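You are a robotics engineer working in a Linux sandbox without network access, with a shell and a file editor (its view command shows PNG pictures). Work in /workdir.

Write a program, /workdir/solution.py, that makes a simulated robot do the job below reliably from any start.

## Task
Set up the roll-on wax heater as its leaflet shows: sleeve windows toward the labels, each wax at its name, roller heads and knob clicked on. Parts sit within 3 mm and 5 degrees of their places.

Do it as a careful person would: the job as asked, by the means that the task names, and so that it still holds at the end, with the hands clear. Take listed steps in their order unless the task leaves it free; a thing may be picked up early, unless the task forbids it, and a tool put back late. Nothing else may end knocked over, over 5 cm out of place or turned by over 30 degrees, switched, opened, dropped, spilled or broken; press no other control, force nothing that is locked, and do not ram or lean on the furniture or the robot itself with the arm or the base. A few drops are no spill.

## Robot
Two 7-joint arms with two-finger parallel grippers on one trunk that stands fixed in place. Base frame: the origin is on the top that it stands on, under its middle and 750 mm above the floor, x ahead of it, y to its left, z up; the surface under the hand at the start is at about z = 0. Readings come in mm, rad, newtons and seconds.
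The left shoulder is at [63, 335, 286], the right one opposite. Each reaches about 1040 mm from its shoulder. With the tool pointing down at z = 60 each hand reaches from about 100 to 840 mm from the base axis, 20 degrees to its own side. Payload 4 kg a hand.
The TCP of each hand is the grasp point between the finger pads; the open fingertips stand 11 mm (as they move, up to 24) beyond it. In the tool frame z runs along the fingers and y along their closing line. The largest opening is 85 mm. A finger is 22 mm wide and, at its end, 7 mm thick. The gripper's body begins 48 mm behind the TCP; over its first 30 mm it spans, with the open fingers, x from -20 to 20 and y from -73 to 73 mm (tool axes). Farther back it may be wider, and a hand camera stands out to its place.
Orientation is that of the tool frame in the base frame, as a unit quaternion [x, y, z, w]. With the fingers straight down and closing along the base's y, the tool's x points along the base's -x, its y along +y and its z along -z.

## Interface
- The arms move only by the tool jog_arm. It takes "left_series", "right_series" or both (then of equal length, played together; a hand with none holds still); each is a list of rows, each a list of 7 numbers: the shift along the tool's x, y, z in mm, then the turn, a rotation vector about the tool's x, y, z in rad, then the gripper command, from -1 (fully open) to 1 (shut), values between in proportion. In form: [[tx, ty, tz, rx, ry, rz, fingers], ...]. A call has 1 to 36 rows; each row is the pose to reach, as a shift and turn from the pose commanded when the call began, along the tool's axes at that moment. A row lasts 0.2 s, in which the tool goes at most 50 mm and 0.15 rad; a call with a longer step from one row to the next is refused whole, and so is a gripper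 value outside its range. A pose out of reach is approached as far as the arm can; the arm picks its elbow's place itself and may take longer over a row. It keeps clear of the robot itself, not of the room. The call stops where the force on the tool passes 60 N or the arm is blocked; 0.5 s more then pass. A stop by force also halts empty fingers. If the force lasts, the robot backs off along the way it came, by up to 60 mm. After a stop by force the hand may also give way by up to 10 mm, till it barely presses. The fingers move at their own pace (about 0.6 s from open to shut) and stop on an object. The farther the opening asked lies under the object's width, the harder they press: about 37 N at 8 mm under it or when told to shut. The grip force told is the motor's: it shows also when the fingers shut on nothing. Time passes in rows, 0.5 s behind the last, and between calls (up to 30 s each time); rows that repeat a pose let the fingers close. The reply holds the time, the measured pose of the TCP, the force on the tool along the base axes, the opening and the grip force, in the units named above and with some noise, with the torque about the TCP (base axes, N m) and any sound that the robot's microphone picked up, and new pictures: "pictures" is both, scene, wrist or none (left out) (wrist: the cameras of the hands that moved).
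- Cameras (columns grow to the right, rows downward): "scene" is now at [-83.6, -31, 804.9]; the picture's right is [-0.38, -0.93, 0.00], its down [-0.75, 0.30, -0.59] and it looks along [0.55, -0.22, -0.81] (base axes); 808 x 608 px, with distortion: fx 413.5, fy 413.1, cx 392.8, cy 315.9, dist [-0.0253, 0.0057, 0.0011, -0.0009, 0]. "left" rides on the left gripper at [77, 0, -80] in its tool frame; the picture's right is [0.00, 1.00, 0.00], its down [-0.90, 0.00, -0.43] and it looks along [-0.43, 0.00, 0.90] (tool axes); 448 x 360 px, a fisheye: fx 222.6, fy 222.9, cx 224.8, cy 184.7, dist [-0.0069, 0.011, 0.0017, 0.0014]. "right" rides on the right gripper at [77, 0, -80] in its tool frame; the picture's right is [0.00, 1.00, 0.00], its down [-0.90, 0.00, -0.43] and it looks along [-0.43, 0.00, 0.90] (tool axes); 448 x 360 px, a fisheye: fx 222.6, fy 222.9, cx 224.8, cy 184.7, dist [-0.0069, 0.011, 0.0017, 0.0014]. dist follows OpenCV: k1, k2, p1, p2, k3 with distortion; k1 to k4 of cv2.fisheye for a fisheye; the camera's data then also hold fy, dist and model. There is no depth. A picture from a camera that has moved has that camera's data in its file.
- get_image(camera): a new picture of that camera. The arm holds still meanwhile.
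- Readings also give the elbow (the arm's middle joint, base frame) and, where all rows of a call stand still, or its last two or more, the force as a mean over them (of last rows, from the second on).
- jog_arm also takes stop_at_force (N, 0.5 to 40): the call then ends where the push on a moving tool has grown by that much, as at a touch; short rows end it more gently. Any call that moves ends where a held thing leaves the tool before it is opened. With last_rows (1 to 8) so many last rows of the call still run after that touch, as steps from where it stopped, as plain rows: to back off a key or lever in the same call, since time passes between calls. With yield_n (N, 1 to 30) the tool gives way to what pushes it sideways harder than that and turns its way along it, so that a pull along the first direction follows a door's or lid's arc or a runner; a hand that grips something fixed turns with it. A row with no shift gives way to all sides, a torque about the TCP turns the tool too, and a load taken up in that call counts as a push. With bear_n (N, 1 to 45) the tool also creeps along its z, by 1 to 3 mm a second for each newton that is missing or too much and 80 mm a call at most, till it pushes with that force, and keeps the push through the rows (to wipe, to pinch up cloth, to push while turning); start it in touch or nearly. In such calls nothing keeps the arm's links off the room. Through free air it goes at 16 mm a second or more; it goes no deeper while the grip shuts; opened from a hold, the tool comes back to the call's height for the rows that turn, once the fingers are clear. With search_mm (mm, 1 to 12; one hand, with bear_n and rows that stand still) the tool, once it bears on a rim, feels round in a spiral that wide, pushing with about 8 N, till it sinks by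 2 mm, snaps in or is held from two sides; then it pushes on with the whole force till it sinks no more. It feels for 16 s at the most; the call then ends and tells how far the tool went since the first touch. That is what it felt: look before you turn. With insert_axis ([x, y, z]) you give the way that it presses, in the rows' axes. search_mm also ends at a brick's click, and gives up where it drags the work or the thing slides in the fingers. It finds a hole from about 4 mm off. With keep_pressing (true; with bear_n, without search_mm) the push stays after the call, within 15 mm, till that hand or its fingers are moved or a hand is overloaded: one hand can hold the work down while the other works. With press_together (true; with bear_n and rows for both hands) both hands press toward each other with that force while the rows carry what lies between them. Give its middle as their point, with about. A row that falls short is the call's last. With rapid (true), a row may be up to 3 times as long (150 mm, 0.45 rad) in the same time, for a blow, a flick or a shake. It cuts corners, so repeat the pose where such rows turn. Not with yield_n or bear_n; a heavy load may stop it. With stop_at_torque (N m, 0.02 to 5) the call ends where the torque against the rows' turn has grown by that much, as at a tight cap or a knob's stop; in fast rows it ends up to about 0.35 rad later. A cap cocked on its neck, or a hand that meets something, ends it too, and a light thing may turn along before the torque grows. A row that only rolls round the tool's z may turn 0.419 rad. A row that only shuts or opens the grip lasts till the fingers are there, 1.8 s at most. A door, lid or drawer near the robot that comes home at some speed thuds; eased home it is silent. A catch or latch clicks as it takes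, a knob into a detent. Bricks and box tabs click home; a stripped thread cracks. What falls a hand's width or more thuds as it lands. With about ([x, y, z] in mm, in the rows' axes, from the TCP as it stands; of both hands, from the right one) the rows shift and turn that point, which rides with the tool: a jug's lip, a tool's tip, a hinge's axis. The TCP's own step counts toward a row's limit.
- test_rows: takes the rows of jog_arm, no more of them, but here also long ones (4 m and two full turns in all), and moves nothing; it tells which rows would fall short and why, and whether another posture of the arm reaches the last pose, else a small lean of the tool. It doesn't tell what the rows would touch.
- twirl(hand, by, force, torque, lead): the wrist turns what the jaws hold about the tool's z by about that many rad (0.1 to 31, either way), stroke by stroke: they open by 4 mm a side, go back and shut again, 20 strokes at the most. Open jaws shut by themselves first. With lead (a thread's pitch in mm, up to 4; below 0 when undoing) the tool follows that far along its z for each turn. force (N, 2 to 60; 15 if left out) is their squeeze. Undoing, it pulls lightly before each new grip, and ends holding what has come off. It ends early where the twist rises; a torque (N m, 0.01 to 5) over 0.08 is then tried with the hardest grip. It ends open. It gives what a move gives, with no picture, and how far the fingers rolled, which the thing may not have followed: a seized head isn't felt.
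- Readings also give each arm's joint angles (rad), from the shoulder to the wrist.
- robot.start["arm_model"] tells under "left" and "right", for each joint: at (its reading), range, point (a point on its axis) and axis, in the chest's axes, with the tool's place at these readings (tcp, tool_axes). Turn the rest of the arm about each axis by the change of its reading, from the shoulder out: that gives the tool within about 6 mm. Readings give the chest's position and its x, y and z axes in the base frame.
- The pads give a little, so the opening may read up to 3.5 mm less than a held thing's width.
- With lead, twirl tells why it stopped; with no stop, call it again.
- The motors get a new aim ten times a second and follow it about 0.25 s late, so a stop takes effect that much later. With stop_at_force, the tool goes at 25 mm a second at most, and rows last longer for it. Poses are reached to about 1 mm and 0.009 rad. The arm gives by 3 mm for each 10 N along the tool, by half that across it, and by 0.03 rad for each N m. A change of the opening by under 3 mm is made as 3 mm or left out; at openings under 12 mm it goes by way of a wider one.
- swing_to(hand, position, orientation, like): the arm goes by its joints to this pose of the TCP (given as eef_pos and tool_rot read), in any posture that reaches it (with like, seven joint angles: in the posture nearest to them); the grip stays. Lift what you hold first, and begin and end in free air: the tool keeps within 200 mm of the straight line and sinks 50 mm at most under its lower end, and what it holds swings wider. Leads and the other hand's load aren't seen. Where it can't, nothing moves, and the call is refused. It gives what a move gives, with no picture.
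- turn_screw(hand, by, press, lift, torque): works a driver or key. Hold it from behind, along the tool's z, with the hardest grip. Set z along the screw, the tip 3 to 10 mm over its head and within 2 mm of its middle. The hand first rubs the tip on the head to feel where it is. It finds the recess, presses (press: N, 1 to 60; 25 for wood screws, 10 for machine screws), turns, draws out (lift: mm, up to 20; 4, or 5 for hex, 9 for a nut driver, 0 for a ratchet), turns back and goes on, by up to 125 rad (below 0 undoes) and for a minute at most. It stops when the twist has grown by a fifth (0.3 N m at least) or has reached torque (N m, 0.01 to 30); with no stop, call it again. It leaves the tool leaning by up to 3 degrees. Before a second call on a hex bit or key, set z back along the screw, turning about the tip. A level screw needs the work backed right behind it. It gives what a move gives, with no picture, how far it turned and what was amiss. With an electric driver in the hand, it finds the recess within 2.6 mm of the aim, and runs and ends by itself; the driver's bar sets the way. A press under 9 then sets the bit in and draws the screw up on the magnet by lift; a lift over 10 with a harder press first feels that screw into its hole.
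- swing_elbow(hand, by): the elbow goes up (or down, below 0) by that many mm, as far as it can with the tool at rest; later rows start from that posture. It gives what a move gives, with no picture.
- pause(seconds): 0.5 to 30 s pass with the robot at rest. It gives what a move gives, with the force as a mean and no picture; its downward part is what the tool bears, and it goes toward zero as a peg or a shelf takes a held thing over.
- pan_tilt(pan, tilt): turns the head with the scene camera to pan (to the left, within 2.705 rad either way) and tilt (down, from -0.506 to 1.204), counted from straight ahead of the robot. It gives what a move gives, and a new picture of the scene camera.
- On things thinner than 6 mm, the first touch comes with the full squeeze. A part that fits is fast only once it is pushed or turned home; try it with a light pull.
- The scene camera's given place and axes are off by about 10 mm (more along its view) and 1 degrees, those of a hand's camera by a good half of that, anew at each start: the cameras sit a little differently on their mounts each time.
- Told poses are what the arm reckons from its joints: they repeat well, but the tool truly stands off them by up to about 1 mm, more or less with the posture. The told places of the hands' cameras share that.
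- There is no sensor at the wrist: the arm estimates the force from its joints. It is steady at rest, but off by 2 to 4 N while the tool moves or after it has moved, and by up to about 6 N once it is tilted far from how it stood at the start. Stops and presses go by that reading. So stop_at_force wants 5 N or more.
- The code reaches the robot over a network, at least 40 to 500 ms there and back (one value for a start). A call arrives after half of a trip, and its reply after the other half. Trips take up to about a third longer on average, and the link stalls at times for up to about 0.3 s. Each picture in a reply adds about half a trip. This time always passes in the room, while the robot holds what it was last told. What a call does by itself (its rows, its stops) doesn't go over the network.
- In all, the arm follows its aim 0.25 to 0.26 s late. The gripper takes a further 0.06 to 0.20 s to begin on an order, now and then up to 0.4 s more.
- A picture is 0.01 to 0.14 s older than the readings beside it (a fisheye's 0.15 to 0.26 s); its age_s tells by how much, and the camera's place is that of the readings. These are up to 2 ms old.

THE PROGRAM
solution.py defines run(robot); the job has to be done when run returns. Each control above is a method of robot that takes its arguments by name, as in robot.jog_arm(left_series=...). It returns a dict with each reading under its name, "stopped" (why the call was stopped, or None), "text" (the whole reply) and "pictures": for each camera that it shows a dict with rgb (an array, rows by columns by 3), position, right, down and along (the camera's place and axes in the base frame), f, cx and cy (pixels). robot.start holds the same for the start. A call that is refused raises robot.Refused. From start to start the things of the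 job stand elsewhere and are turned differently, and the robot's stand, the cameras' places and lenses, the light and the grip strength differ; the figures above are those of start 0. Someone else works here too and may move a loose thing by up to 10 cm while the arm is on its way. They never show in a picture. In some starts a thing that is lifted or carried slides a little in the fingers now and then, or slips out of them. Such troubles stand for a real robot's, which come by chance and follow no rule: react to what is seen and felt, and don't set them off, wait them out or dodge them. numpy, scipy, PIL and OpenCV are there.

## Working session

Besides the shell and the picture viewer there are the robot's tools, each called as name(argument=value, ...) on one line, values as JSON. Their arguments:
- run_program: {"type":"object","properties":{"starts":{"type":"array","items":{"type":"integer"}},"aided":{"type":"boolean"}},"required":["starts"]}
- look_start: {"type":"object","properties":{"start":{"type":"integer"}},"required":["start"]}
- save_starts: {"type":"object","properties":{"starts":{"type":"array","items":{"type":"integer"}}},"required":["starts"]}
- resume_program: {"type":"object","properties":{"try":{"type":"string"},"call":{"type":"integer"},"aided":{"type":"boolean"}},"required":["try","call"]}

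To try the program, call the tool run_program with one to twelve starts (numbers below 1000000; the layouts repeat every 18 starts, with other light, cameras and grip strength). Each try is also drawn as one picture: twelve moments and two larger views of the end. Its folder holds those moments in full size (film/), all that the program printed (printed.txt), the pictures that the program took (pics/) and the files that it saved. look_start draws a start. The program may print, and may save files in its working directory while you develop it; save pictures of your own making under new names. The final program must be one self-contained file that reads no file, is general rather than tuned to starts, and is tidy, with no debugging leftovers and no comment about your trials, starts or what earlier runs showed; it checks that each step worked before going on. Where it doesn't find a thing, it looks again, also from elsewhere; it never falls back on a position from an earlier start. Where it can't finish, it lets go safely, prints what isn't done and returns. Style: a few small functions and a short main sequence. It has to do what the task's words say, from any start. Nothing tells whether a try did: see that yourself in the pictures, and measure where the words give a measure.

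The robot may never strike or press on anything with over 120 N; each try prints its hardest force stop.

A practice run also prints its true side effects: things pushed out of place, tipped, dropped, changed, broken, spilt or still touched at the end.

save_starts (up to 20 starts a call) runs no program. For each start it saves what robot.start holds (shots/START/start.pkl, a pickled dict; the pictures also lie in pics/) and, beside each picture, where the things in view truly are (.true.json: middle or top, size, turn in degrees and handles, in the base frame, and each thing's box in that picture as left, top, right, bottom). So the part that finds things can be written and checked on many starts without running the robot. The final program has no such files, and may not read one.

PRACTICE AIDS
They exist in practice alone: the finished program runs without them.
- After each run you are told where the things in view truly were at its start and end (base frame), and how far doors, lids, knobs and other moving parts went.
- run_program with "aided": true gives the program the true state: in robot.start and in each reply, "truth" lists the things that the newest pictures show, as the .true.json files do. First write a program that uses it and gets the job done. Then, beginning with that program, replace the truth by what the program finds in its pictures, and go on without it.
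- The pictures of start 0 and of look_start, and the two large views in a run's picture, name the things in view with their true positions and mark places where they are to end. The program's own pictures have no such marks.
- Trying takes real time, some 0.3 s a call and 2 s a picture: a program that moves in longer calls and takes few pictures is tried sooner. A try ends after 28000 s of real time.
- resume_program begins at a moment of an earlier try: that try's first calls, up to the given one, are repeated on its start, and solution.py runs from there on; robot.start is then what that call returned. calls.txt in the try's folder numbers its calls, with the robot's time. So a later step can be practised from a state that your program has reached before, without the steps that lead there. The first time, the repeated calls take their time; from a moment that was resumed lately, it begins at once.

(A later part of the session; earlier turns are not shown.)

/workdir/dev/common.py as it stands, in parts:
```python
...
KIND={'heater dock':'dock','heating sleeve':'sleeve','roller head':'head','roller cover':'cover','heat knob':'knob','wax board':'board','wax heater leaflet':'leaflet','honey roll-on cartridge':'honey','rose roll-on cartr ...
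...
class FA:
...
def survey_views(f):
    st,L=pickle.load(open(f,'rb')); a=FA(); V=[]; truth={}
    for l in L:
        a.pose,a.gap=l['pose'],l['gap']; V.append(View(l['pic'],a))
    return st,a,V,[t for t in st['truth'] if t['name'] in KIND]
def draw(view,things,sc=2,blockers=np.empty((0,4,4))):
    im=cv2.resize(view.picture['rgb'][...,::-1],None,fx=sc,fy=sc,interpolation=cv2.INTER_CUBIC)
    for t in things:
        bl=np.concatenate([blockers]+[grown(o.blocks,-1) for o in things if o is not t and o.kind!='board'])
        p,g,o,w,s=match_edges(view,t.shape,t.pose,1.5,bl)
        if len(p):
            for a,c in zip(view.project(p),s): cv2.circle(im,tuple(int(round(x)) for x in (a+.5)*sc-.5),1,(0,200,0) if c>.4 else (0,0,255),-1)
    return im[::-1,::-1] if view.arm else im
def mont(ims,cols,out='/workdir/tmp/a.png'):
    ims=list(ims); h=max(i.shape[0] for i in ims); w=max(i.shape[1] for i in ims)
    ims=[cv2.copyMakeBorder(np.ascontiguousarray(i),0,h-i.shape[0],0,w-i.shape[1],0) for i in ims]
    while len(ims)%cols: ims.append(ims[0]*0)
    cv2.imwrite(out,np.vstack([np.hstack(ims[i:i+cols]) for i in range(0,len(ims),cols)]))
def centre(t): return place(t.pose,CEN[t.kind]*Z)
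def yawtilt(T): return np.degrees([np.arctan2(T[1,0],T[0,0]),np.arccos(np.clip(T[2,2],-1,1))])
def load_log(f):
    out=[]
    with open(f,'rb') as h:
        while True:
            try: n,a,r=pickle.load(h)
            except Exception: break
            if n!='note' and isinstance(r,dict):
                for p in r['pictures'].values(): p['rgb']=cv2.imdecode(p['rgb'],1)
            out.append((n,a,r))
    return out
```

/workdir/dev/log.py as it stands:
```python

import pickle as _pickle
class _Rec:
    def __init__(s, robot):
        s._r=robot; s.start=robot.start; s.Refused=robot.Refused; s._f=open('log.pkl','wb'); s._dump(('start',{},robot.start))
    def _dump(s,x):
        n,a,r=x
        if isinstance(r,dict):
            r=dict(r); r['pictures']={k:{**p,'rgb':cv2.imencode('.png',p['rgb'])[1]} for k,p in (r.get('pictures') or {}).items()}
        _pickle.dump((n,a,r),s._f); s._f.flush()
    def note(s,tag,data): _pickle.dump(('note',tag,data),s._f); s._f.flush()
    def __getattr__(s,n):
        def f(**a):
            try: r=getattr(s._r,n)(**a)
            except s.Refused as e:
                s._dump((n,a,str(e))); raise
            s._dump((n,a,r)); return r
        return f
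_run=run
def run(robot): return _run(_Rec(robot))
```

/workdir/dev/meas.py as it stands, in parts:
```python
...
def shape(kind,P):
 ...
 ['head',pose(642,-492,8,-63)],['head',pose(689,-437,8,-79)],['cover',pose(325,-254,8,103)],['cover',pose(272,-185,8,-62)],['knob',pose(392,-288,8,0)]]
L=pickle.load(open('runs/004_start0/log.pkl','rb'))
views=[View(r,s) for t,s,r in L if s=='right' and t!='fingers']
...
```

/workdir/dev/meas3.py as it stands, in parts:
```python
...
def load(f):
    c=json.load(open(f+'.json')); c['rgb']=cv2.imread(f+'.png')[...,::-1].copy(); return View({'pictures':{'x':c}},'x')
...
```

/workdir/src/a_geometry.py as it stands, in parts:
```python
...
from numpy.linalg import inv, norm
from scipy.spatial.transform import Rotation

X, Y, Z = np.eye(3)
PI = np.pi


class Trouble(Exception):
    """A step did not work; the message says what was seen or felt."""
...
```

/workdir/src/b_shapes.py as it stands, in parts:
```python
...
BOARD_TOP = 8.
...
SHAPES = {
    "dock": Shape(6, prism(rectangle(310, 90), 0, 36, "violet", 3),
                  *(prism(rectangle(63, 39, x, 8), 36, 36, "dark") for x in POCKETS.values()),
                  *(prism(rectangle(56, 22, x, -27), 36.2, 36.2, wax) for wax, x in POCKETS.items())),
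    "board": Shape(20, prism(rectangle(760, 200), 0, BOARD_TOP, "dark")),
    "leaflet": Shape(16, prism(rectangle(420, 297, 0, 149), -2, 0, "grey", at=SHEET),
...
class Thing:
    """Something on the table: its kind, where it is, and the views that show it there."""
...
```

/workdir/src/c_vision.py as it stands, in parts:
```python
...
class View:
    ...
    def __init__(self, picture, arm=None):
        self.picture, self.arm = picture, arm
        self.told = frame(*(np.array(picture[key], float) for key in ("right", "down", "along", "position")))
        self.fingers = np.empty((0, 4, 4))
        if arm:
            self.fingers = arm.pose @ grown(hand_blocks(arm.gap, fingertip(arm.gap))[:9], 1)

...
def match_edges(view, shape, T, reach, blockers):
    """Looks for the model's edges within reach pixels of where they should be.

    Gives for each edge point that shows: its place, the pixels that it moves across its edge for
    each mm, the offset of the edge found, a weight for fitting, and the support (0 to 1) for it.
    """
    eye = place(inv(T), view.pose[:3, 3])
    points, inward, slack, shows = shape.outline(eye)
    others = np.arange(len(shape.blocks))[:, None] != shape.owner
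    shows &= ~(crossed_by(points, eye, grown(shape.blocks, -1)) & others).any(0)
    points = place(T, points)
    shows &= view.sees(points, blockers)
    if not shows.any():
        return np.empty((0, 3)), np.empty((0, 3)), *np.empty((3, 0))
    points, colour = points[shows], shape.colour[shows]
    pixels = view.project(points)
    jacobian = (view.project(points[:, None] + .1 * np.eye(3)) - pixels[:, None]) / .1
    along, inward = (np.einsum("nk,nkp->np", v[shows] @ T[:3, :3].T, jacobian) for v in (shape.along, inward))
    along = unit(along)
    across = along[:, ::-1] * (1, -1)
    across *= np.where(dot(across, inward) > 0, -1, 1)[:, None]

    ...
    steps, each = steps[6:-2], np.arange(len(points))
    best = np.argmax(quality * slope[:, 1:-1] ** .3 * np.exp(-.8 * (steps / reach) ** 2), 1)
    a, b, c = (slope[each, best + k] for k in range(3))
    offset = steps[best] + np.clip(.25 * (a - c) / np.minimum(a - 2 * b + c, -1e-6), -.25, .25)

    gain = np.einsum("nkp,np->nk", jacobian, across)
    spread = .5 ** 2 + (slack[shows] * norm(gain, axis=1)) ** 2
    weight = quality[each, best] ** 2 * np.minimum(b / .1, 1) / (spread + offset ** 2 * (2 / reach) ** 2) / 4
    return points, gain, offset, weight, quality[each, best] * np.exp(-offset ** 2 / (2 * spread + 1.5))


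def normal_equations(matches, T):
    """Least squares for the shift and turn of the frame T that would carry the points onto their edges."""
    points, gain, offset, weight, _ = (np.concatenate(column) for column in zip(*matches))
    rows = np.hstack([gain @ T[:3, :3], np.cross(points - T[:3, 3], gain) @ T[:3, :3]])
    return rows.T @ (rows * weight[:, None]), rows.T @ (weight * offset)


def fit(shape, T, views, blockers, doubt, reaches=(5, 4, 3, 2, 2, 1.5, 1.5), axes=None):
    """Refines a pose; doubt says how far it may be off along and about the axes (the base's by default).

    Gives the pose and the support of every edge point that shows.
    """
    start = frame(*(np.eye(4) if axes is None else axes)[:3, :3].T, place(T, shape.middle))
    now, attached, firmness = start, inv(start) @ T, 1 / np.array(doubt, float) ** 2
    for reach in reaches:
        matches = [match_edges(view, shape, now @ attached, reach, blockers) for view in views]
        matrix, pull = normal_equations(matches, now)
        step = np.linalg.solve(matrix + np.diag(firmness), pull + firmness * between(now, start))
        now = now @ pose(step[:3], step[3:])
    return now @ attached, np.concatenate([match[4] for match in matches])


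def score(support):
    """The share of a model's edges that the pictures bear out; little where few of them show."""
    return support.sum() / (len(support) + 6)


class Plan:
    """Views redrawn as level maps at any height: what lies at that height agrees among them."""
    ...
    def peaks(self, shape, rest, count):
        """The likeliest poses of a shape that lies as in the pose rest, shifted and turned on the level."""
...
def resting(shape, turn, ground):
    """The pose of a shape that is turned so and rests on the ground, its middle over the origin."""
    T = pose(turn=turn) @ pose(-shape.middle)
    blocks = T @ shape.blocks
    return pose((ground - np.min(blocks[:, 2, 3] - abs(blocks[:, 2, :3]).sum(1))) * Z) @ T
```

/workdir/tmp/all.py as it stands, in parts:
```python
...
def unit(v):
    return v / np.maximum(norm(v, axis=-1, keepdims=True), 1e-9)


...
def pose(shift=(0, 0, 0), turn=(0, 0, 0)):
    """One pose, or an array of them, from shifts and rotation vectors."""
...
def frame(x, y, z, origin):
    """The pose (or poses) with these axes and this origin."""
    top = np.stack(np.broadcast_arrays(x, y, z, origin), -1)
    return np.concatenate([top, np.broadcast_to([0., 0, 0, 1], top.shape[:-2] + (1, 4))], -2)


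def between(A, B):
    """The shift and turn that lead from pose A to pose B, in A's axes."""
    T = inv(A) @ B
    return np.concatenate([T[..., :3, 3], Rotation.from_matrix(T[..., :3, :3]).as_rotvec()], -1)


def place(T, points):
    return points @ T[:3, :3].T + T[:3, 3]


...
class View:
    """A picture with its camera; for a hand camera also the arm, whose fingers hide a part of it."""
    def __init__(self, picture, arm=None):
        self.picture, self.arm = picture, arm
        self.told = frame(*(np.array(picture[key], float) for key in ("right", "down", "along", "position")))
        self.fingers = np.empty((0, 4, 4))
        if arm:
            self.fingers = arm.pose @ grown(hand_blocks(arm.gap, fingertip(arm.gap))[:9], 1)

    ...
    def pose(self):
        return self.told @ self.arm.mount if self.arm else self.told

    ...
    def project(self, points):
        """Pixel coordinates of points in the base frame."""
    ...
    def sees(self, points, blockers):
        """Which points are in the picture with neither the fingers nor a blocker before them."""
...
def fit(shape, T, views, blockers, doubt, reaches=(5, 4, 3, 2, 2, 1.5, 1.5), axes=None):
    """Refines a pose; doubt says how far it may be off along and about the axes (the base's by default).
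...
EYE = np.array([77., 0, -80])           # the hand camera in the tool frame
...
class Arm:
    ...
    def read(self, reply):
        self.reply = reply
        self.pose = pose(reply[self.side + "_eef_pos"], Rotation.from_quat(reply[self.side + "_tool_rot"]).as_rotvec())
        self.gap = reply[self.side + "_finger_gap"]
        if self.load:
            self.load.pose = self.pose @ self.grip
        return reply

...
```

```bash
cd /workdir
python3 - <<'EOF'
exec(open('/workdir/dev/common.py').read())
import json
for s in range(18):
    tr=json.load(open(f'shots/{s}/pics/000_scene.true.json'))['things']
    g=lambda n:[pose((*t['centre'][:2],0),np.radians(t['yaw'])*Z) for t in tr if t['name']==n]
    D=g('heater dock')[0]
    P=np.array([place(inv(D),np.array(t['centre']))[:2] for t in tr if t['name'] in KIND and KIND[t['name']] not in('dock','board','leaflet')])
    print(s,D[:2,3],'board',[between(D,b)[[0,1,5]] for b in g('wax board')],'leaf',[between(D,b)[[0,1,5]] for b in g('wax heater leaflet')],len(P),P.min(0).round(),P.max(0).round())
EOF
```

```text
0 [ 496. -281.] board [array([  0.71, -41.72,   0.  ])] leaf [array([-70.71, 176.78,  -0.02])] 13 [-363. -211.] [451.  42.]
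1 [ 428. -215.] board [array([  0.74, -42.42,  -0.  ])] leaf [array([-76.21, 193.15,  -0.05])] 13 [-344. -231.] [353.  58.]
2 [ 426. -211.] board [array([ -0.71, -41.72,   0.  ])] leaf [array([ 18.38, 190.92,   0.  ])] 13 [-326. -267.] [356.  52.]
3 [ 505. -297.] board [array([  0.02, -41.73,  -0.  ])] leaf [array([ 51.02, 196.79,   0.05])] 13 [-359. -227.] [356. 132.]
4 [ 451. -212.] board [array([-15.99, -59.61,   0.05])] leaf [array([-78.45, 172.91,   0.07])] 13 [-387. -287.] [316.  43.]
5 [ 426. -211.] board [array([ -0.71, -41.72,   0.  ])] leaf [array([-28.28, 203.65,  -0.02])] 13 [-460. -215.] [417. 131.]
6 [ 426. -211.] board [array([ -0.71, -41.72,   0.  ])] leaf [array([ 63.64, 186.68,  -0.05])] 13 [-360. -148.] [366.  92.]
7 [ 355. -281.] board [array([ -0.  , -42.43,   0.  ])] leaf [array([ 17.68, 194.45,  -0.1 ])] 13 [-344. -257.] [445.  96.]
8 [ 355. -281.] board [] leaf [array([ 10.61, 197.28,   0.02])] 13 [-391. -220.] [449.  56.]
9 [ 496. -281.] board [array([  0.71, -41.72,   0.  ])] leaf [array([ 55.86, 204.35,  -0.05])] 13 [-325. -212.] [355. 117.]
10 [496. 281.] board [] leaf [array([-13.44, 197.28,  -0.05])] 13 [-326. -211.] [440. 179.]
11 [ 390. -246.] board [] leaf [array([  0.71, 202.94,   0.  ])] 13 [-325. -187.] [363. 139.]
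12 [ 426. -211.] board [] leaf [array([ -9.19, 183.14,   0.03])] 13 [-400. -237.] [353.  78.]
13 [ 467. -262.] board [array([ -0.67, -42.44,  -0.  ])] leaf [array([ 12.92, 191.88,  -0.03])] 13 [-310. -219.] [388. 199.]
14 [496. 282.] board [array([  0.71, -41.72,  -0.  ])] leaf [array([-43.84, 202.23,  -0.12])] 13 [-338. -180.] [438. 205.]
15 [ 461. -246.] board [array([ -0.  , -42.43,   0.  ])] leaf [array([ -0.  , 202.23,   0.  ])] 13 [-351. -233.] [378.  94.]
16 [ 508. -289.] board [array([17.27, 43.21,  3.05])] leaf [array([  -4.06, -200.52,    3.05])] 13 [-367. -211.] [383. 230.]
17 [ 496. -281.] board [array([  0.71, -41.72,   0.  ])] leaf [array([ 61.52, 197.28,   0.03])] 13 [-400. -306.] [344. 221.]
```

```bash
cd /workdir && python3 - <<'EOF'
s=open('src/a_geometry.py').read()
s=s.replace("from scipy.spatial.transform import Rotation","from scipy.optimize import least_squares\nfrom scipy.spatial.transform import Rotation")
s=s.replace("PI = np.pi\n","PI = np.pi\nNOTHING = np.empty((0, 4, 4))\n")
open('src/a_geometry.py','w').write(s)
s=open('src/c_vision.py').read()
s=s.replace("self.fingers = np.empty((0, 4, 4))","self.fingers = NOTHING")
s+='''

def calibrate(arm, dock, views, blockers):
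    """Finds from views of the dock how the hand camera sits on its mount, and with that the dock's pose."""
    arm_error = np.diag([.3, .3, .3, .001, .001, .001]) ** 2
    for reaches in ((8, 6, 5, 4, 3, 2, 2, 1.5), (3, 2, 1.5, 1.5)):
        sightings = []
        for view in views:
            T, support = fit(dock.shape, dock.pose, [view], blockers, (10, 10, 10, .03, .03, .03), reaches)
            if score(support) > .45:
                matrix, _ = normal_equations([match_edges(view, dock.shape, T, 1.5, blockers)], T)
                sightings.append((view.told, inv(view.pose) @ T, np.linalg.cholesky(inv(inv(matrix) + arm_error)).T))
        if len(sightings) < 3:
            raise Trouble(f"the {arm.side} camera shows the dock too poorly")

        def misfit(x):
            mount, where = pose(x[:3], x[3:6]), dock.pose @ pose(x[6:9], x[9:])
            return np.r_[x[:3] / 4, x[3:6] / .01, (where[2, 3] - BOARD_TOP) / 1.5, where[:2, 2] / .003,
                         np.ravel([root @ between(told @ mount @ seen, where) for told, seen, root in sightings])]

        x = least_squares(misfit, np.zeros(12), x_scale=np.tile([1, 1, 1, .003, .003, .003], 2)).x
        arm.mount, dock.pose = pose(x[:3], x[3:6]), dock.pose @ pose(x[6:9], x[9:])
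    dock.views = views
'''
open('src/c_vision.py','w').write(s)
EOF
cat > dev/t_cal.py <<'EOF'
exec(open('/workdir/dev/common.py').read())
for f in ('runs/005_start5/survey.pkl','runs/005_start14/survey.pkl'):
    st,a,V,tr=survey_views(f); a.side='x'
    t0=time.time(); sh=SHAPES['dock']; d=[t for t in tr if t['name']=='heater dock'][0]
    res=[fit(sh,T,V[:3],NOTHING,(20,20,10,.02,.02,.2)) for T in Plan(V[:3],np.array(d['centre'])+20,300,NOTHING).peaks(sh,resting(sh,0*X,8),3)]
    print([round(score(e),2) for T,e in res]); dock=Thing('dock',max(res,key=lambda r:score(r[1]))[0])
    for vs in (V[:3],V):
        calibrate(a,dock,vs,NOTHING); print(between(np.eye(4),a.mount)*[1,1,1,57.3,57.3,57.3],centre(dock),yawtilt(dock.pose),d['centre'],d['yaw'],time.time()-t0)
    for kind,ground in (('board',0),('leaflet',0)):
        t0=time.time(); sh=SHAPES[kind]; bl=dock.blocks
        res=[fit(sh,T,V,bl,(20,20,2,.01,.01,.2)) for T in Plan(V,dock.middle,600,bl).peaks(sh,np.eye(4),3)]
        print(kind,[(T[:3,3].round().tolist(),int(yawtilt(T)[0]),round(float(score(e)),2)) for T,e in res],[(t['centre'],t['yaw']) for t in tr if KIND[t['name']]==kind],time.time()-t0)
EOF
sed -i 's/"board": Shape(20, prism(rectangle(760, 200), 0, BOARD_TOP, "dark"))/"board": Shape(20, prism(rectangle(760, 200), 0, BOARD_TOP, "grey"))/' src/b_shapes.py
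python3 dev/t_cal.py
```

```text
[np.float64(0.48), np.float64(0.27), np.float64(0.25)]
[ 1.3   0.4  -9.93 -0.61  0.47  0.15] [ 424.92 -210.6    30.21] [-44.93   0.06] [426.0, -211.0, 32.0] -45.0 0.6842408180236816
[  4.49   1.59 -10.44  -0.45  -0.     0.24] [ 424.93 -210.51   29.95] [-45.13   0.2 ] [426.0, -211.0, 32.0] -45.0 1.5404894351959229
board [([395.0, -240.0, -3.0], 135, 0.63), ([526.0, -371.0, -3.0], 134, 0.49), ([629.0, -191.0, -3.0], -45, 0.27)] [([396.0, -240.0, 4.0], -45.0)] 0.6809806823730469
leaflet [([441.0, -279.0, 0.0], 135, 0.28), ([420.0, -129.0, -0.0], -48, 0.21), ([337.0, -177.0, -1.0], 135, 0.23)] [([550.0, -47.0, 133.0], -46.0)] 1.7767736911773682
[np.float64(0.4), np.float64(0.3), np.float64(0.26)]
[  0.14   2.8  -10.19  -0.01  -0.51  -0.25] [496.6  281.57  30.03] [-134.95    0.03] [496.0, 282.0, 32.0] -135.0 0.6634368896484375
[ 0.06  4.72 -9.44  0.32 -0.53 -0.25] [496.86 281.55  28.69] [-134.97    0.13] [496.0, 282.0, 32.0] -135.0 1.6567952632904053
board [([468.0, 311.0, -3.0], 45, 0.66), ([382.0, 226.0, -3.0], -135, 0.57), ([612.0, 455.0, -3.0], 45, 0.48)] [([466.0, 311.0, 4.0], -135.0)] 0.6472995281219482
leaflet [([325.0, 491.0, -1.0], -135, 0.37), ([650.0, 149.0, -2.0], -143, 0.26), ([576.0, 88.0, 4.0], -142, 0.26)] [([670.0, 170.0, 133.0], -142.0)] 1.7603020668029785
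```

```bash
cd /workdir && cat > dev/t_cal2.py <<'EOF'
exec(open('/workdir/dev/common.py').read())
ims=[]
for f in ('runs/005_start5/survey.pkl','runs/005_start14/survey.pkl'):
    st,a,V,tr=survey_views(f); a.side='x'
    sh=SHAPES['dock']; d=[t for t in tr if t['name']=='heater dock'][0]
    dock=Thing('dock',pose((*d['centre'][:2],8),np.radians(d['yaw'])*Z))
    calibrate(a,dock,V[:3],NOTHING)
    for v in V:
        T,e=fit(sh,dock.pose,[v],NOTHING,(10,10,10,.03,.03,.03))
        print(len(e),round(score(e),2),between(dock.pose,T)*[1,1,1,57.3,57.3,57.3],round(norm(v.pose[:3,3]-dock.middle)))
    for i in (0,1,7):
        v=V[i]; im=draw(v,[dock],4)[::-1,::-1]; c=(v.project(dock.middle)*4).astype(int)
        ims.append(im[max(c[1]-330,0):c[1]+330,max(c[0]-330,0):c[0]+330])
mont(ims,3)
EOF
python3 dev/t_cal2.py
```

```text
300 0.74 [ 0.02  0.09 -0.17  0.01  0.03  0.07] 443
363 0.7 [-0.17 -0.85 -0.95 -0.98  0.09  0.08] 444
300 0.79 [-0.5  -0.31  1.06 -0.55  0.6  -0.11] 443
384 0.71 [-2.25 -1.49 -6.85 -0.95  0.33 -0.07] 486
0 0.0 [ 0. -0. -0.  0.  0. -0.] 602
0 0.0 [ 0. -0. -0.  0.  0. -0.] 602
133 0.7 [-2.65  1.03 -7.97  0.25  0.18  0.57] 473
330 0.77 [-1.51 -0.44 -3.12 -0.3   0.55  0.05] 430
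247 0.71 [ 1.49  2.21 -3.44  0.71 -1.06 -0.41] 448
0 0.0 [ 0. -0. -0.  0.  0. -0.] 599
0 0.0 [ 0. -0. -0.  0.  0. -0.] 601
176 0.76 [ 2.6  -2.14 -2.39 -1.27 -0.87 -0.33] 469
300 0.72 [ 0.56 -0.16  1.36 -0.44 -0.32  0.16] 442
300 0.74 [ 0.09 -0.13 -0.57  0.17 -0.17 -0.02] 440
363 0.74 [ 0.23  0.76 -1.33  0.72 -0.22 -0.14] 441
355 0.68 [-2.32 -1.65 -8.11 -0.53  0.48 -0.38] 491
277 0.72 [-5.77 -3.75 -7.98 -0.6   0.45 -0.08] 621
314 0.64 [-1.32  1.12 -2.15 -0.23  0.21  0.34] 618
271 0.75 [-1.97  1.99 -5.09  0.31  0.51  0.37] 454
337 0.76 [-0.34  1.51  0.08  0.59 -0.28 -0.15] 421
219 0.64 [ 0.96  1.6  -3.8   1.04 -0.53 -0.26] 472
0 0.0 [ 0. -0.  0.  0.  0.  0.] 596
0 0.0 [ 0. -0.  0.  0.  0.  0.] 568
127 0.61 [ 0.7  -0.68 -0.24 -0.03 -0.44 -0.26] 469
```

View /workdir/tmp/a.png

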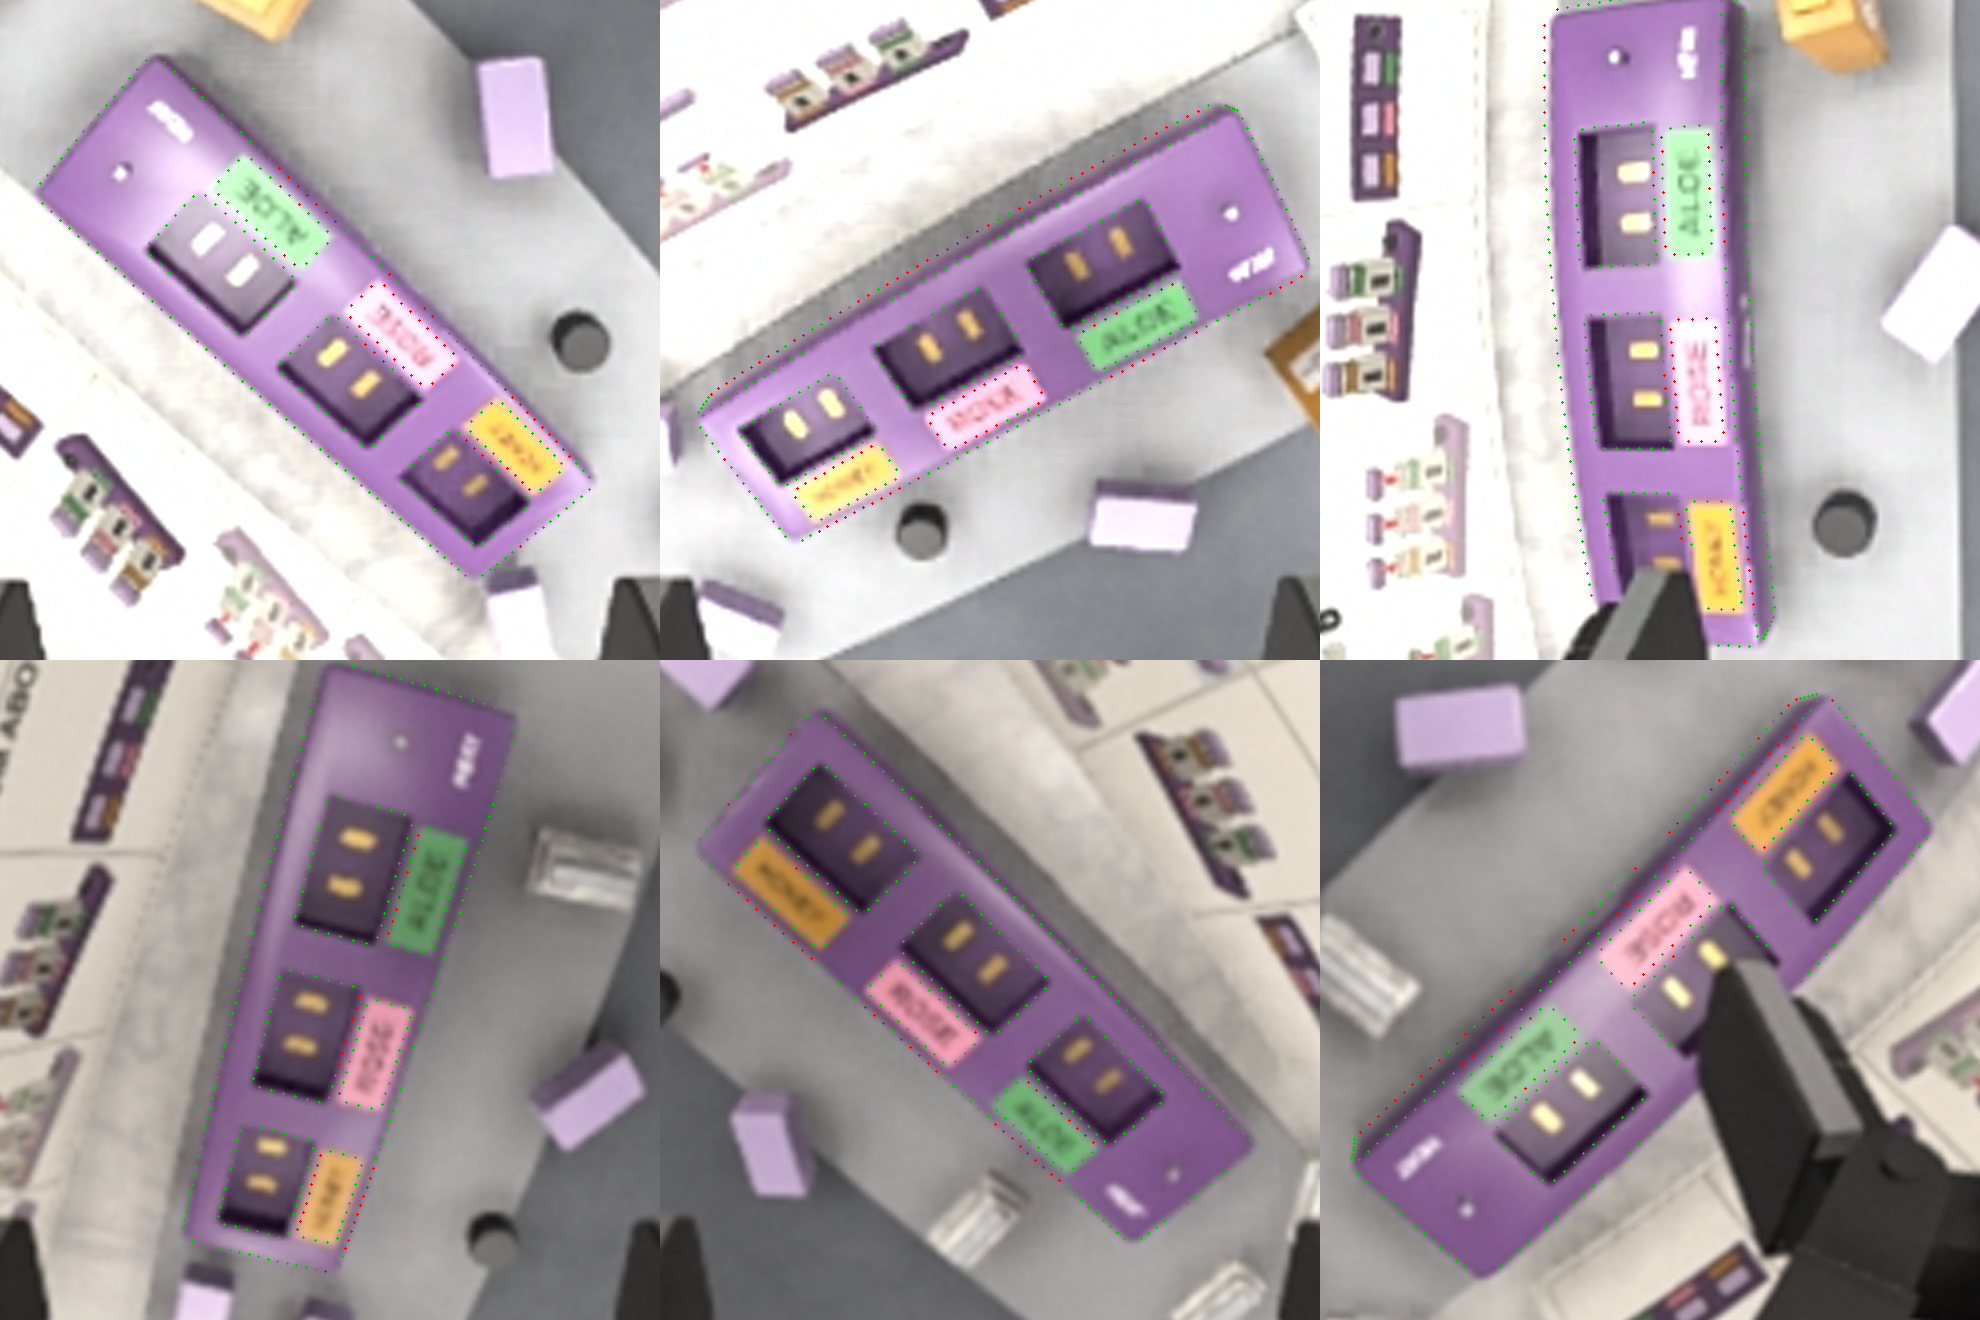

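```bash
cd /workdir && cat > dev/t_bias.py <<'EOF'
exec(open('/workdir/dev/common.py').read())
L=pickle.load(open('runs/004_start0/log.pkl','rb'))
def mk(pic,a,gap=85):
    told=frame(*(np.array(pic[k],float) for k in ("right","down","along","position")))
    cam=frame(Y,unit(np.array([-.9,0,-.43])),unit(np.array([-.43,0,.9])),EYE)
    a.pose,a.gap=told@inv(cam),gap
    return View(pic,a)
a=FA(); a.side='r'
V=[mk(r['pictures'][s],a) for t,s,r in L if s=='right']; tags=[t for t,s,r in L if s=='right']
print(tags)
sh=SHAPES['dock']; dock=Thing('dock',pose((496,-281,8),np.radians(-45)*Z))
VD=[v for v in V if v.sees(place(dock.pose,sh.points),NOTHING).mean()>.4]
print(len(VD),[round(norm(v.pose[:3,3]-dock.middle)) for v in VD])
calibrate(a,dock,VD,NOTHING); print(between(np.eye(4),a.mount)*[1,1,1,57.3,57.3,57.3],centre(dock),yawtilt(dock.pose))
def report(V,dock):
    R={}
    for v in V:
        p,g,o,w,s=match_edges(v,sh,dock.pose,3,NOTHING)
        q=place(inv(dock.pose),p); eye=place(inv(dock.pose),v.pose[:3,3])
        for qq,gg,oo,ww in zip(q,g,o,w):
            if ww<.05: continue
            x,y,z=qq
            if abs(x)<150 and abs(y)<41 and z>35: k='label' if y<-14 else 'pocket'; e=0
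            else:
                ax=0 if abs(x)>150 else 1
                e=np.degrees(np.arctan2(np.sign(qq[ax])*(eye-qq)[ax],(eye-qq)[2]))
                k=('top' if z>32 else 'bot' if z<4 else 'vert')+'xy'[ax]
            R.setdefault((k,int(np.floor(e/15))*15),[]).append((oo/norm(gg),oo))
    for k in sorted(R):
        if len(R[k])>15: print(k,len(R[k]),np.median(R[k],0),np.std(R[k],0)[0].round(2))
report(VD,dock)
EOF
python3 dev/t_bias.py
```

```text
['r0', 'dock', 'dock', 'dock', 'dock', 'dock', 'dock', 'dock', 'dock', 'dock', 'dock', 'dock', 'dock', 'head', 'head', 'head', 'head', 'head', 'honey', 'honey', 'honey', 'aloe', 'aloe', 'aloe', 'knob', 'knob', 'cover', 'cover', 'sleeve', 'sleeve', 'sleeve', 'sleeve', 'fingers', 'fingers', 'fingers', 'fingers', 'fingers']
23 [437, 276, 187, 244, 225, 218, 187, 181, 233, 257, 201, 181, 255, 334, 314, 152, 148, 210, 381, 381, 380, 380, 380]
[ 2.32 -0.41  4.59 -0.62 -0.33  0.19] [ 496.46 -281.83   33.06] [-45.06   0.12]
('boty', 0) 50 [-0.11 -0.12] 0.32
('boty', 15) 328 [-0.55 -0.34] 0.31
('boty', 30) 51 [-0.41 -0.38] 0.22
('label', 0) 1281 [0.15 0.14] 0.36
('pocket', 0) 1717 [0.04 0.04] 0.73
('topx', -60) 31 [-0.03 -0.02] 0.38
('topx', -45) 143 [-0.02 -0.02] 0.59
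('topx', -30) 17 [-0.47 -0.68] 0.09
('topx', -15) 135 [-0.31 -0.24] 0.54
('topy', -60) 83 [0.15 0.12] 0.45
('topy', -45) 642 [-0.12 -0.09] 1.11
('topy', -30) 216 [-0.36 -0.37] 0.59
('topy', -15) 268 [-0.36 -0.38] 0.58
('topy', 0) 27 [-0.96 -0.85] 0.23
('topy', 15) 262 [0.06 0.04] 1.01
('topy', 30) 23 [1.12 0.91] 1.21
('vertx', -45) 34 [-0.76 -0.46] 0.22
('vertx', -15) 40 [-0.79 -0.56] 0.38
```

```bash
cd /workdir && python3 - <<'EOF'
s=open('src/c_vision.py').read()
s=s.replace('''    each mm, the offset of the edge found, a weight for fitting, and the support (0 to 1) for it.
''','''    each mm, whether it bounds a flat patch, the offset of the edge found, a weight for fitting,
    and the support (0 to 1) for it.
''')
s=s.replace("return np.empty((0, 3)), np.empty((0, 3)), *np.empty((3, 0))","return np.empty((0, 3)), np.empty((0, 3)), *np.empty((4, 0))")
s=s.replace("    return points, gain, offset, weight, quality[each, best] * np.exp(-offset ** 2 / (2 * spread + 1.5))",
"    support = quality[each, best] * np.exp(-offset ** 2 / (2 * spread + 1.5))\n    return points, gain, shape.style[shows] == \"patch\", offset, weight, support")
a=s.index("def normal_equations"); b=s.index("def fit(")
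s=s[:a]+'''def normal_equations(matches, T):
    """Least squares for the shift and turn of the frame T that would carry the points onto their edges.

    Blur makes light shapes look larger and dark ones smaller, so rims and patches may each swell a little.
    """
    points, gain, patch, offset, weight, _ = (np.concatenate(column) for column in zip(*matches))
    rows = np.c_[gain @ T[:3, :3], np.cross(points - T[:3, 3], gain) @ T[:3, :3], patch, 1 - patch]
    matrix, pull = rows.T @ (rows * weight[:, None]), rows.T @ (weight * offset)
    share = matrix[:6, 6:] @ inv(matrix[6:, 6:] + np.eye(2) / .3 ** 2)
    return matrix[:6, :6] - share @ matrix[6:, :6], pull[:6] - share @ pull[6:]


'''+s[b:]
s=s.replace("match[4] for match","match[-1] for match").replace("BOARD_TOP) / 1.5","BOARD_TOP) / .7")
open('src/c_vision.py','w').write(s)
for f in ('dev/common.py','dev/t_bias.py'):
    s=open(f).read().replace("p,g,o,w,s=match_edges","p,g,_,o,w,s=match_edges"); open(f,'w').write(s)
s=open('dev/t_bias.py').read().replace("report(VD,dock)","""rng=np.random.default_rng(0)
close=[v for v in VD if norm(v.pose[:3,3]-dock.middle)<260]; far=[v for v in VD if norm(v.pose[:3,3]-dock.middle)>370]
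for k in range(8):
    a.mount=np.eye(4); dock=Thing('dock',pose((496,-281,8),np.radians(-45)*Z))
    calibrate(a,dock,[far[i] for i in rng.choice(len(far),3,False)]+[close[i] for i in rng.choice(len(close),3,False)],NOTHING); print(between(np.eye(4),a.mount)*[1,1,1,57.3,57.3,57.3],centre(dock),yawtilt(dock.pose))
""")
open('dev/t_bias2.py','w').write(s)
EOF
python3 dev/t_bias2.py | tail -9; python3 dev/t_cal.py | grep -v -e board -e leaflet
```

```text
[ 2.31 -0.74  5.58 -0.62 -0.34  0.18] [ 496.44 -281.91   32.31] [-45.05   0.1 ]
[ 2.6  -1.18  6.12 -0.57 -0.44  0.07] [ 496.84 -281.76   31.87] [-44.96   0.05]
[ 3.06 -1.6   6.05 -0.55 -0.5  -0.09] [ 497.04 -281.42   31.69] [-44.81   0.16]
[ 2.61 -0.65  6.04 -0.46 -0.38  0.03] [ 496.58 -281.83   31.81] [-44.9    0.01]
[ 1.92 -1.04  5.39 -0.67 -0.18  0.24] [ 496.21 -282.02   31.84] [-45.05   0.15]
[ 2.08 -1.02  5.66 -0.63 -0.21  0.13] [ 496.25 -281.88   31.59] [-45.     0.08]
[ 2.39 -1.02  5.78 -0.56 -0.29  0.04] [ 496.34 -281.83   31.68] [-44.88   0.06]
[ 2.52 -0.57  5.95 -0.49 -0.35  0.2 ] [ 496.57 -282.09   31.63] [-45.07   0.02]
[ 2.57 -1.    5.94 -0.57 -0.37  0.12] [ 496.64 -281.88   31.8 ] [-44.99   0.01]
[np.float64(0.48), np.float64(0.27), np.float64(0.25)]
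[  1.01   0.15 -10.19  -0.69   0.51   0.18] [ 424.96 -210.61   31.22] [-44.96   0.07] [426.0, -211.0, 32.0] -45.0 0.6746153831481934
[  3.53   1.73 -11.13  -0.48   0.11   0.27] [ 424.92 -210.56   30.91] [-45.14   0.19] [426.0, -211.0, 32.0] -45.0 1.5708937644958496
[np.float64(0.39), np.float64(0.29), np.float64(0.26)]
[  0.14   2.61 -10.66  -0.09  -0.51  -0.24] [496.62 281.55  31.17] [-134.94    0.04] [496.0, 282.0, 32.0] -135.0 0.6321372985839844
[  0.27   4.99 -10.42   0.3   -0.57  -0.21] [496.69 281.35  30.16] [-135.      0.07] [496.0, 282.0, 32.0] -135.0 1.7180776596069336
```

```bash
cd /workdir && python3 - <<'EOF'
exec(open('/workdir/dev/common.py').read())
for f in ('runs/005_start5/survey.pkl','runs/005_start14/survey.pkl'):
    st,L=pickle.load(open(f,'rb'))
    for l in L:
        v=View(l['pic']); print(place(inv(l['pose']),v.told[:3,3]),l['pic'].get('age_s'),np.round(l['q'],1),end=' | ')
        print()
EOF
```

```text
[ 77.64   0.71 -80.47] 0.237 [-0.1  0.2 -0.2  1.6  0.   1.4 -1.8] | 
[ 77.64   0.79 -80.19] 0.222 [-0.1  0.4 -0.6  1.3  0.2  1.5 -0.2] | 
[ 77.58   0.55 -80.65] 0.211 [-0.4  0.3 -1.1  1.6  0.2  1.5  1.6] | 
[ 77.62   0.89 -80.28] 0.226 [-0.3  1.  -0.8  0.5  0.2  1.8  1.5] | 
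[ 77.31   0.75 -80.44] 0.23 [-0.3  0.8 -0.4  0.7  0.3  1.2 -0. ] | 
[ 77.93   0.74 -80.91] 0.237 [-0.5  0.4 -0.1  1.4  0.3  1.  -0.5] | 
[ 77.68   0.4  -80.5 ] 0.222 [-0.3 -0.  -0.2  2.   0.3  0.9 -0.9] | 
[ 78.03   0.48 -80.18] 0.219 [-0.2 -0.2 -0.4  2.   0.1  1.2 -0.9] | 
[ 77.51   0.51 -80.61] 0.233 [ 0.1 -0.5 -0.6  2.1 -0.2  1.3 -0.7] | 
[ 77.77   0.57 -80.6 ] 0.223 [ 0.9 -0.2 -0.2  2.1 -0.5  1.1  1.4] | 
[ 77.67   0.41 -80.61] 0.221 [ 0.9  0.5 -0.1  1.3 -0.3  1.3  1.4] | 
[ 77.67   0.38 -80.46] 0.239 [ 0.6  0.2  0.1  1.7 -0.4  1.   1.2] | 
[ 75.7    0.48 -77.99] 0.171 [-0.1  0.3 -0.6  1.4  0.2  1.5  1.7] | 
[ 75.3    0.21 -78.2 ] 0.194 [ 0.   0.5 -0.1  1.1  0.   1.6 -0.1] | 
[ 75.43   0.26 -78.02] 0.194 [ 0.2  0.3  0.3  1.4 -0.1  1.5 -1.7] | 
[ 75.14  -0.   -77.86] 0.188 [ 1.   0.5 -0.1  1.2  0.4  1.5 -1.9] | 
[ 75.84  -0.22 -77.76] 0.177 [ 1.2  0.4 -0.4  1.4  0.6  1.4 -1.7] | 
[ 75.58   0.1  -78.82] 0.178 [ 1.4 -0.4 -0.6  2.2  0.2  1.1 -1.2] | 
[ 75.66   0.06 -78.05] 0.171 [ 0.9 -0.3  0.   2.1  0.2  1.4 -1.7] | 
[ 75.65   0.11 -77.97] 0.183 [ 0.6  0.1  0.3  1.8  0.4  1.4 -2. ] | 
[ 75.24   0.3  -78.13] 0.169 [ 0.   0.8  0.5  0.8 -0.   1.8 -2. ] | 
[ 75.66   0.31 -78.17] 0.18 [-0.4  0.6  0.1  1.   0.   1.1 -0.3] | 
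[ 74.91   0.46 -77.72] 0.182 [ 0.1  1.   0.3  0.4  0.2  1.4 -0.8] | 
[ 75.52   0.33 -77.93] 0.186 [ 0.3  0.7  0.2  0.9  0.2  1.3 -1. ] | 
```

```bash
cd /workdir && cat > dev/t_leaf.py <<'EOF'
exec(open('/workdir/dev/common.py').read())
ims=[]
for f in ('runs/005_start5/survey.pkl','runs/005_start14/survey.pkl'):
    st,a,V,tr=survey_views(f); a.side='x'
    d=[t for t in tr if t['name']=='heater dock'][0]
    dock=Thing('dock',pose((*d['centre'][:2],8),np.radians(d['yaw'])*Z))
    calibrate(a,dock,V[:3],NOTHING)
    d=[t for t in tr if KIND[t['name']]=='leaflet'][0]
    lf=Thing('leaflet',pose((*d['centre'][:2],0),np.radians(d['yaw'])*Z))
    VS=[View(st['pictures']['scene'])]+V
    sc=[fit(lf.shape,lf.pose,[v],NOTHING,(1e-3,)*6,(2,))[1] for v in VS]; print([(len(e),round(float(score(e)),2)) for e in sc])
    T,e=fit(lf.shape,lf.pose,V,NOTHING,(20,20,2,.01,.01,.2)); print(between(lf.pose,T),score(e))
    ims+=[draw(VS[0],[lf],1)[:540,100:772]]+[draw(VS[i],[lf],3)[::2,::2] for i in np.argsort([-len(e) for e in sc[1:]])[:2]+1]
mont(ims,3)
EOF
python3 dev/t_leaf.py
```

```text
[(247, 0.25), (134, 0.26), (179, 0.07), (154, 0.24), (154, 0.24), (15, 0.17), (0, 0.0), (55, 0.39), (108, 0.31), (37, 0.29), (11, 0.07), (24, 0.2), (130, 0.34)]
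[ 0.5   0.52 -1.26 -0.01  0.   -0.01] 0.27968556030228
[(247, 0.53), (171, 0.36), (165, 0.35), (139, 0.44), (122, 0.34), (88, 0.45), (57, 0.53), (70, 0.48), (58, 0.44), (3, 0.08), (12, 0.23), (44, 0.42), (110, 0.39)]
[-1.16  1.4  -0.22 -0.02  0.    0.  ] 0.5370555324068478
```

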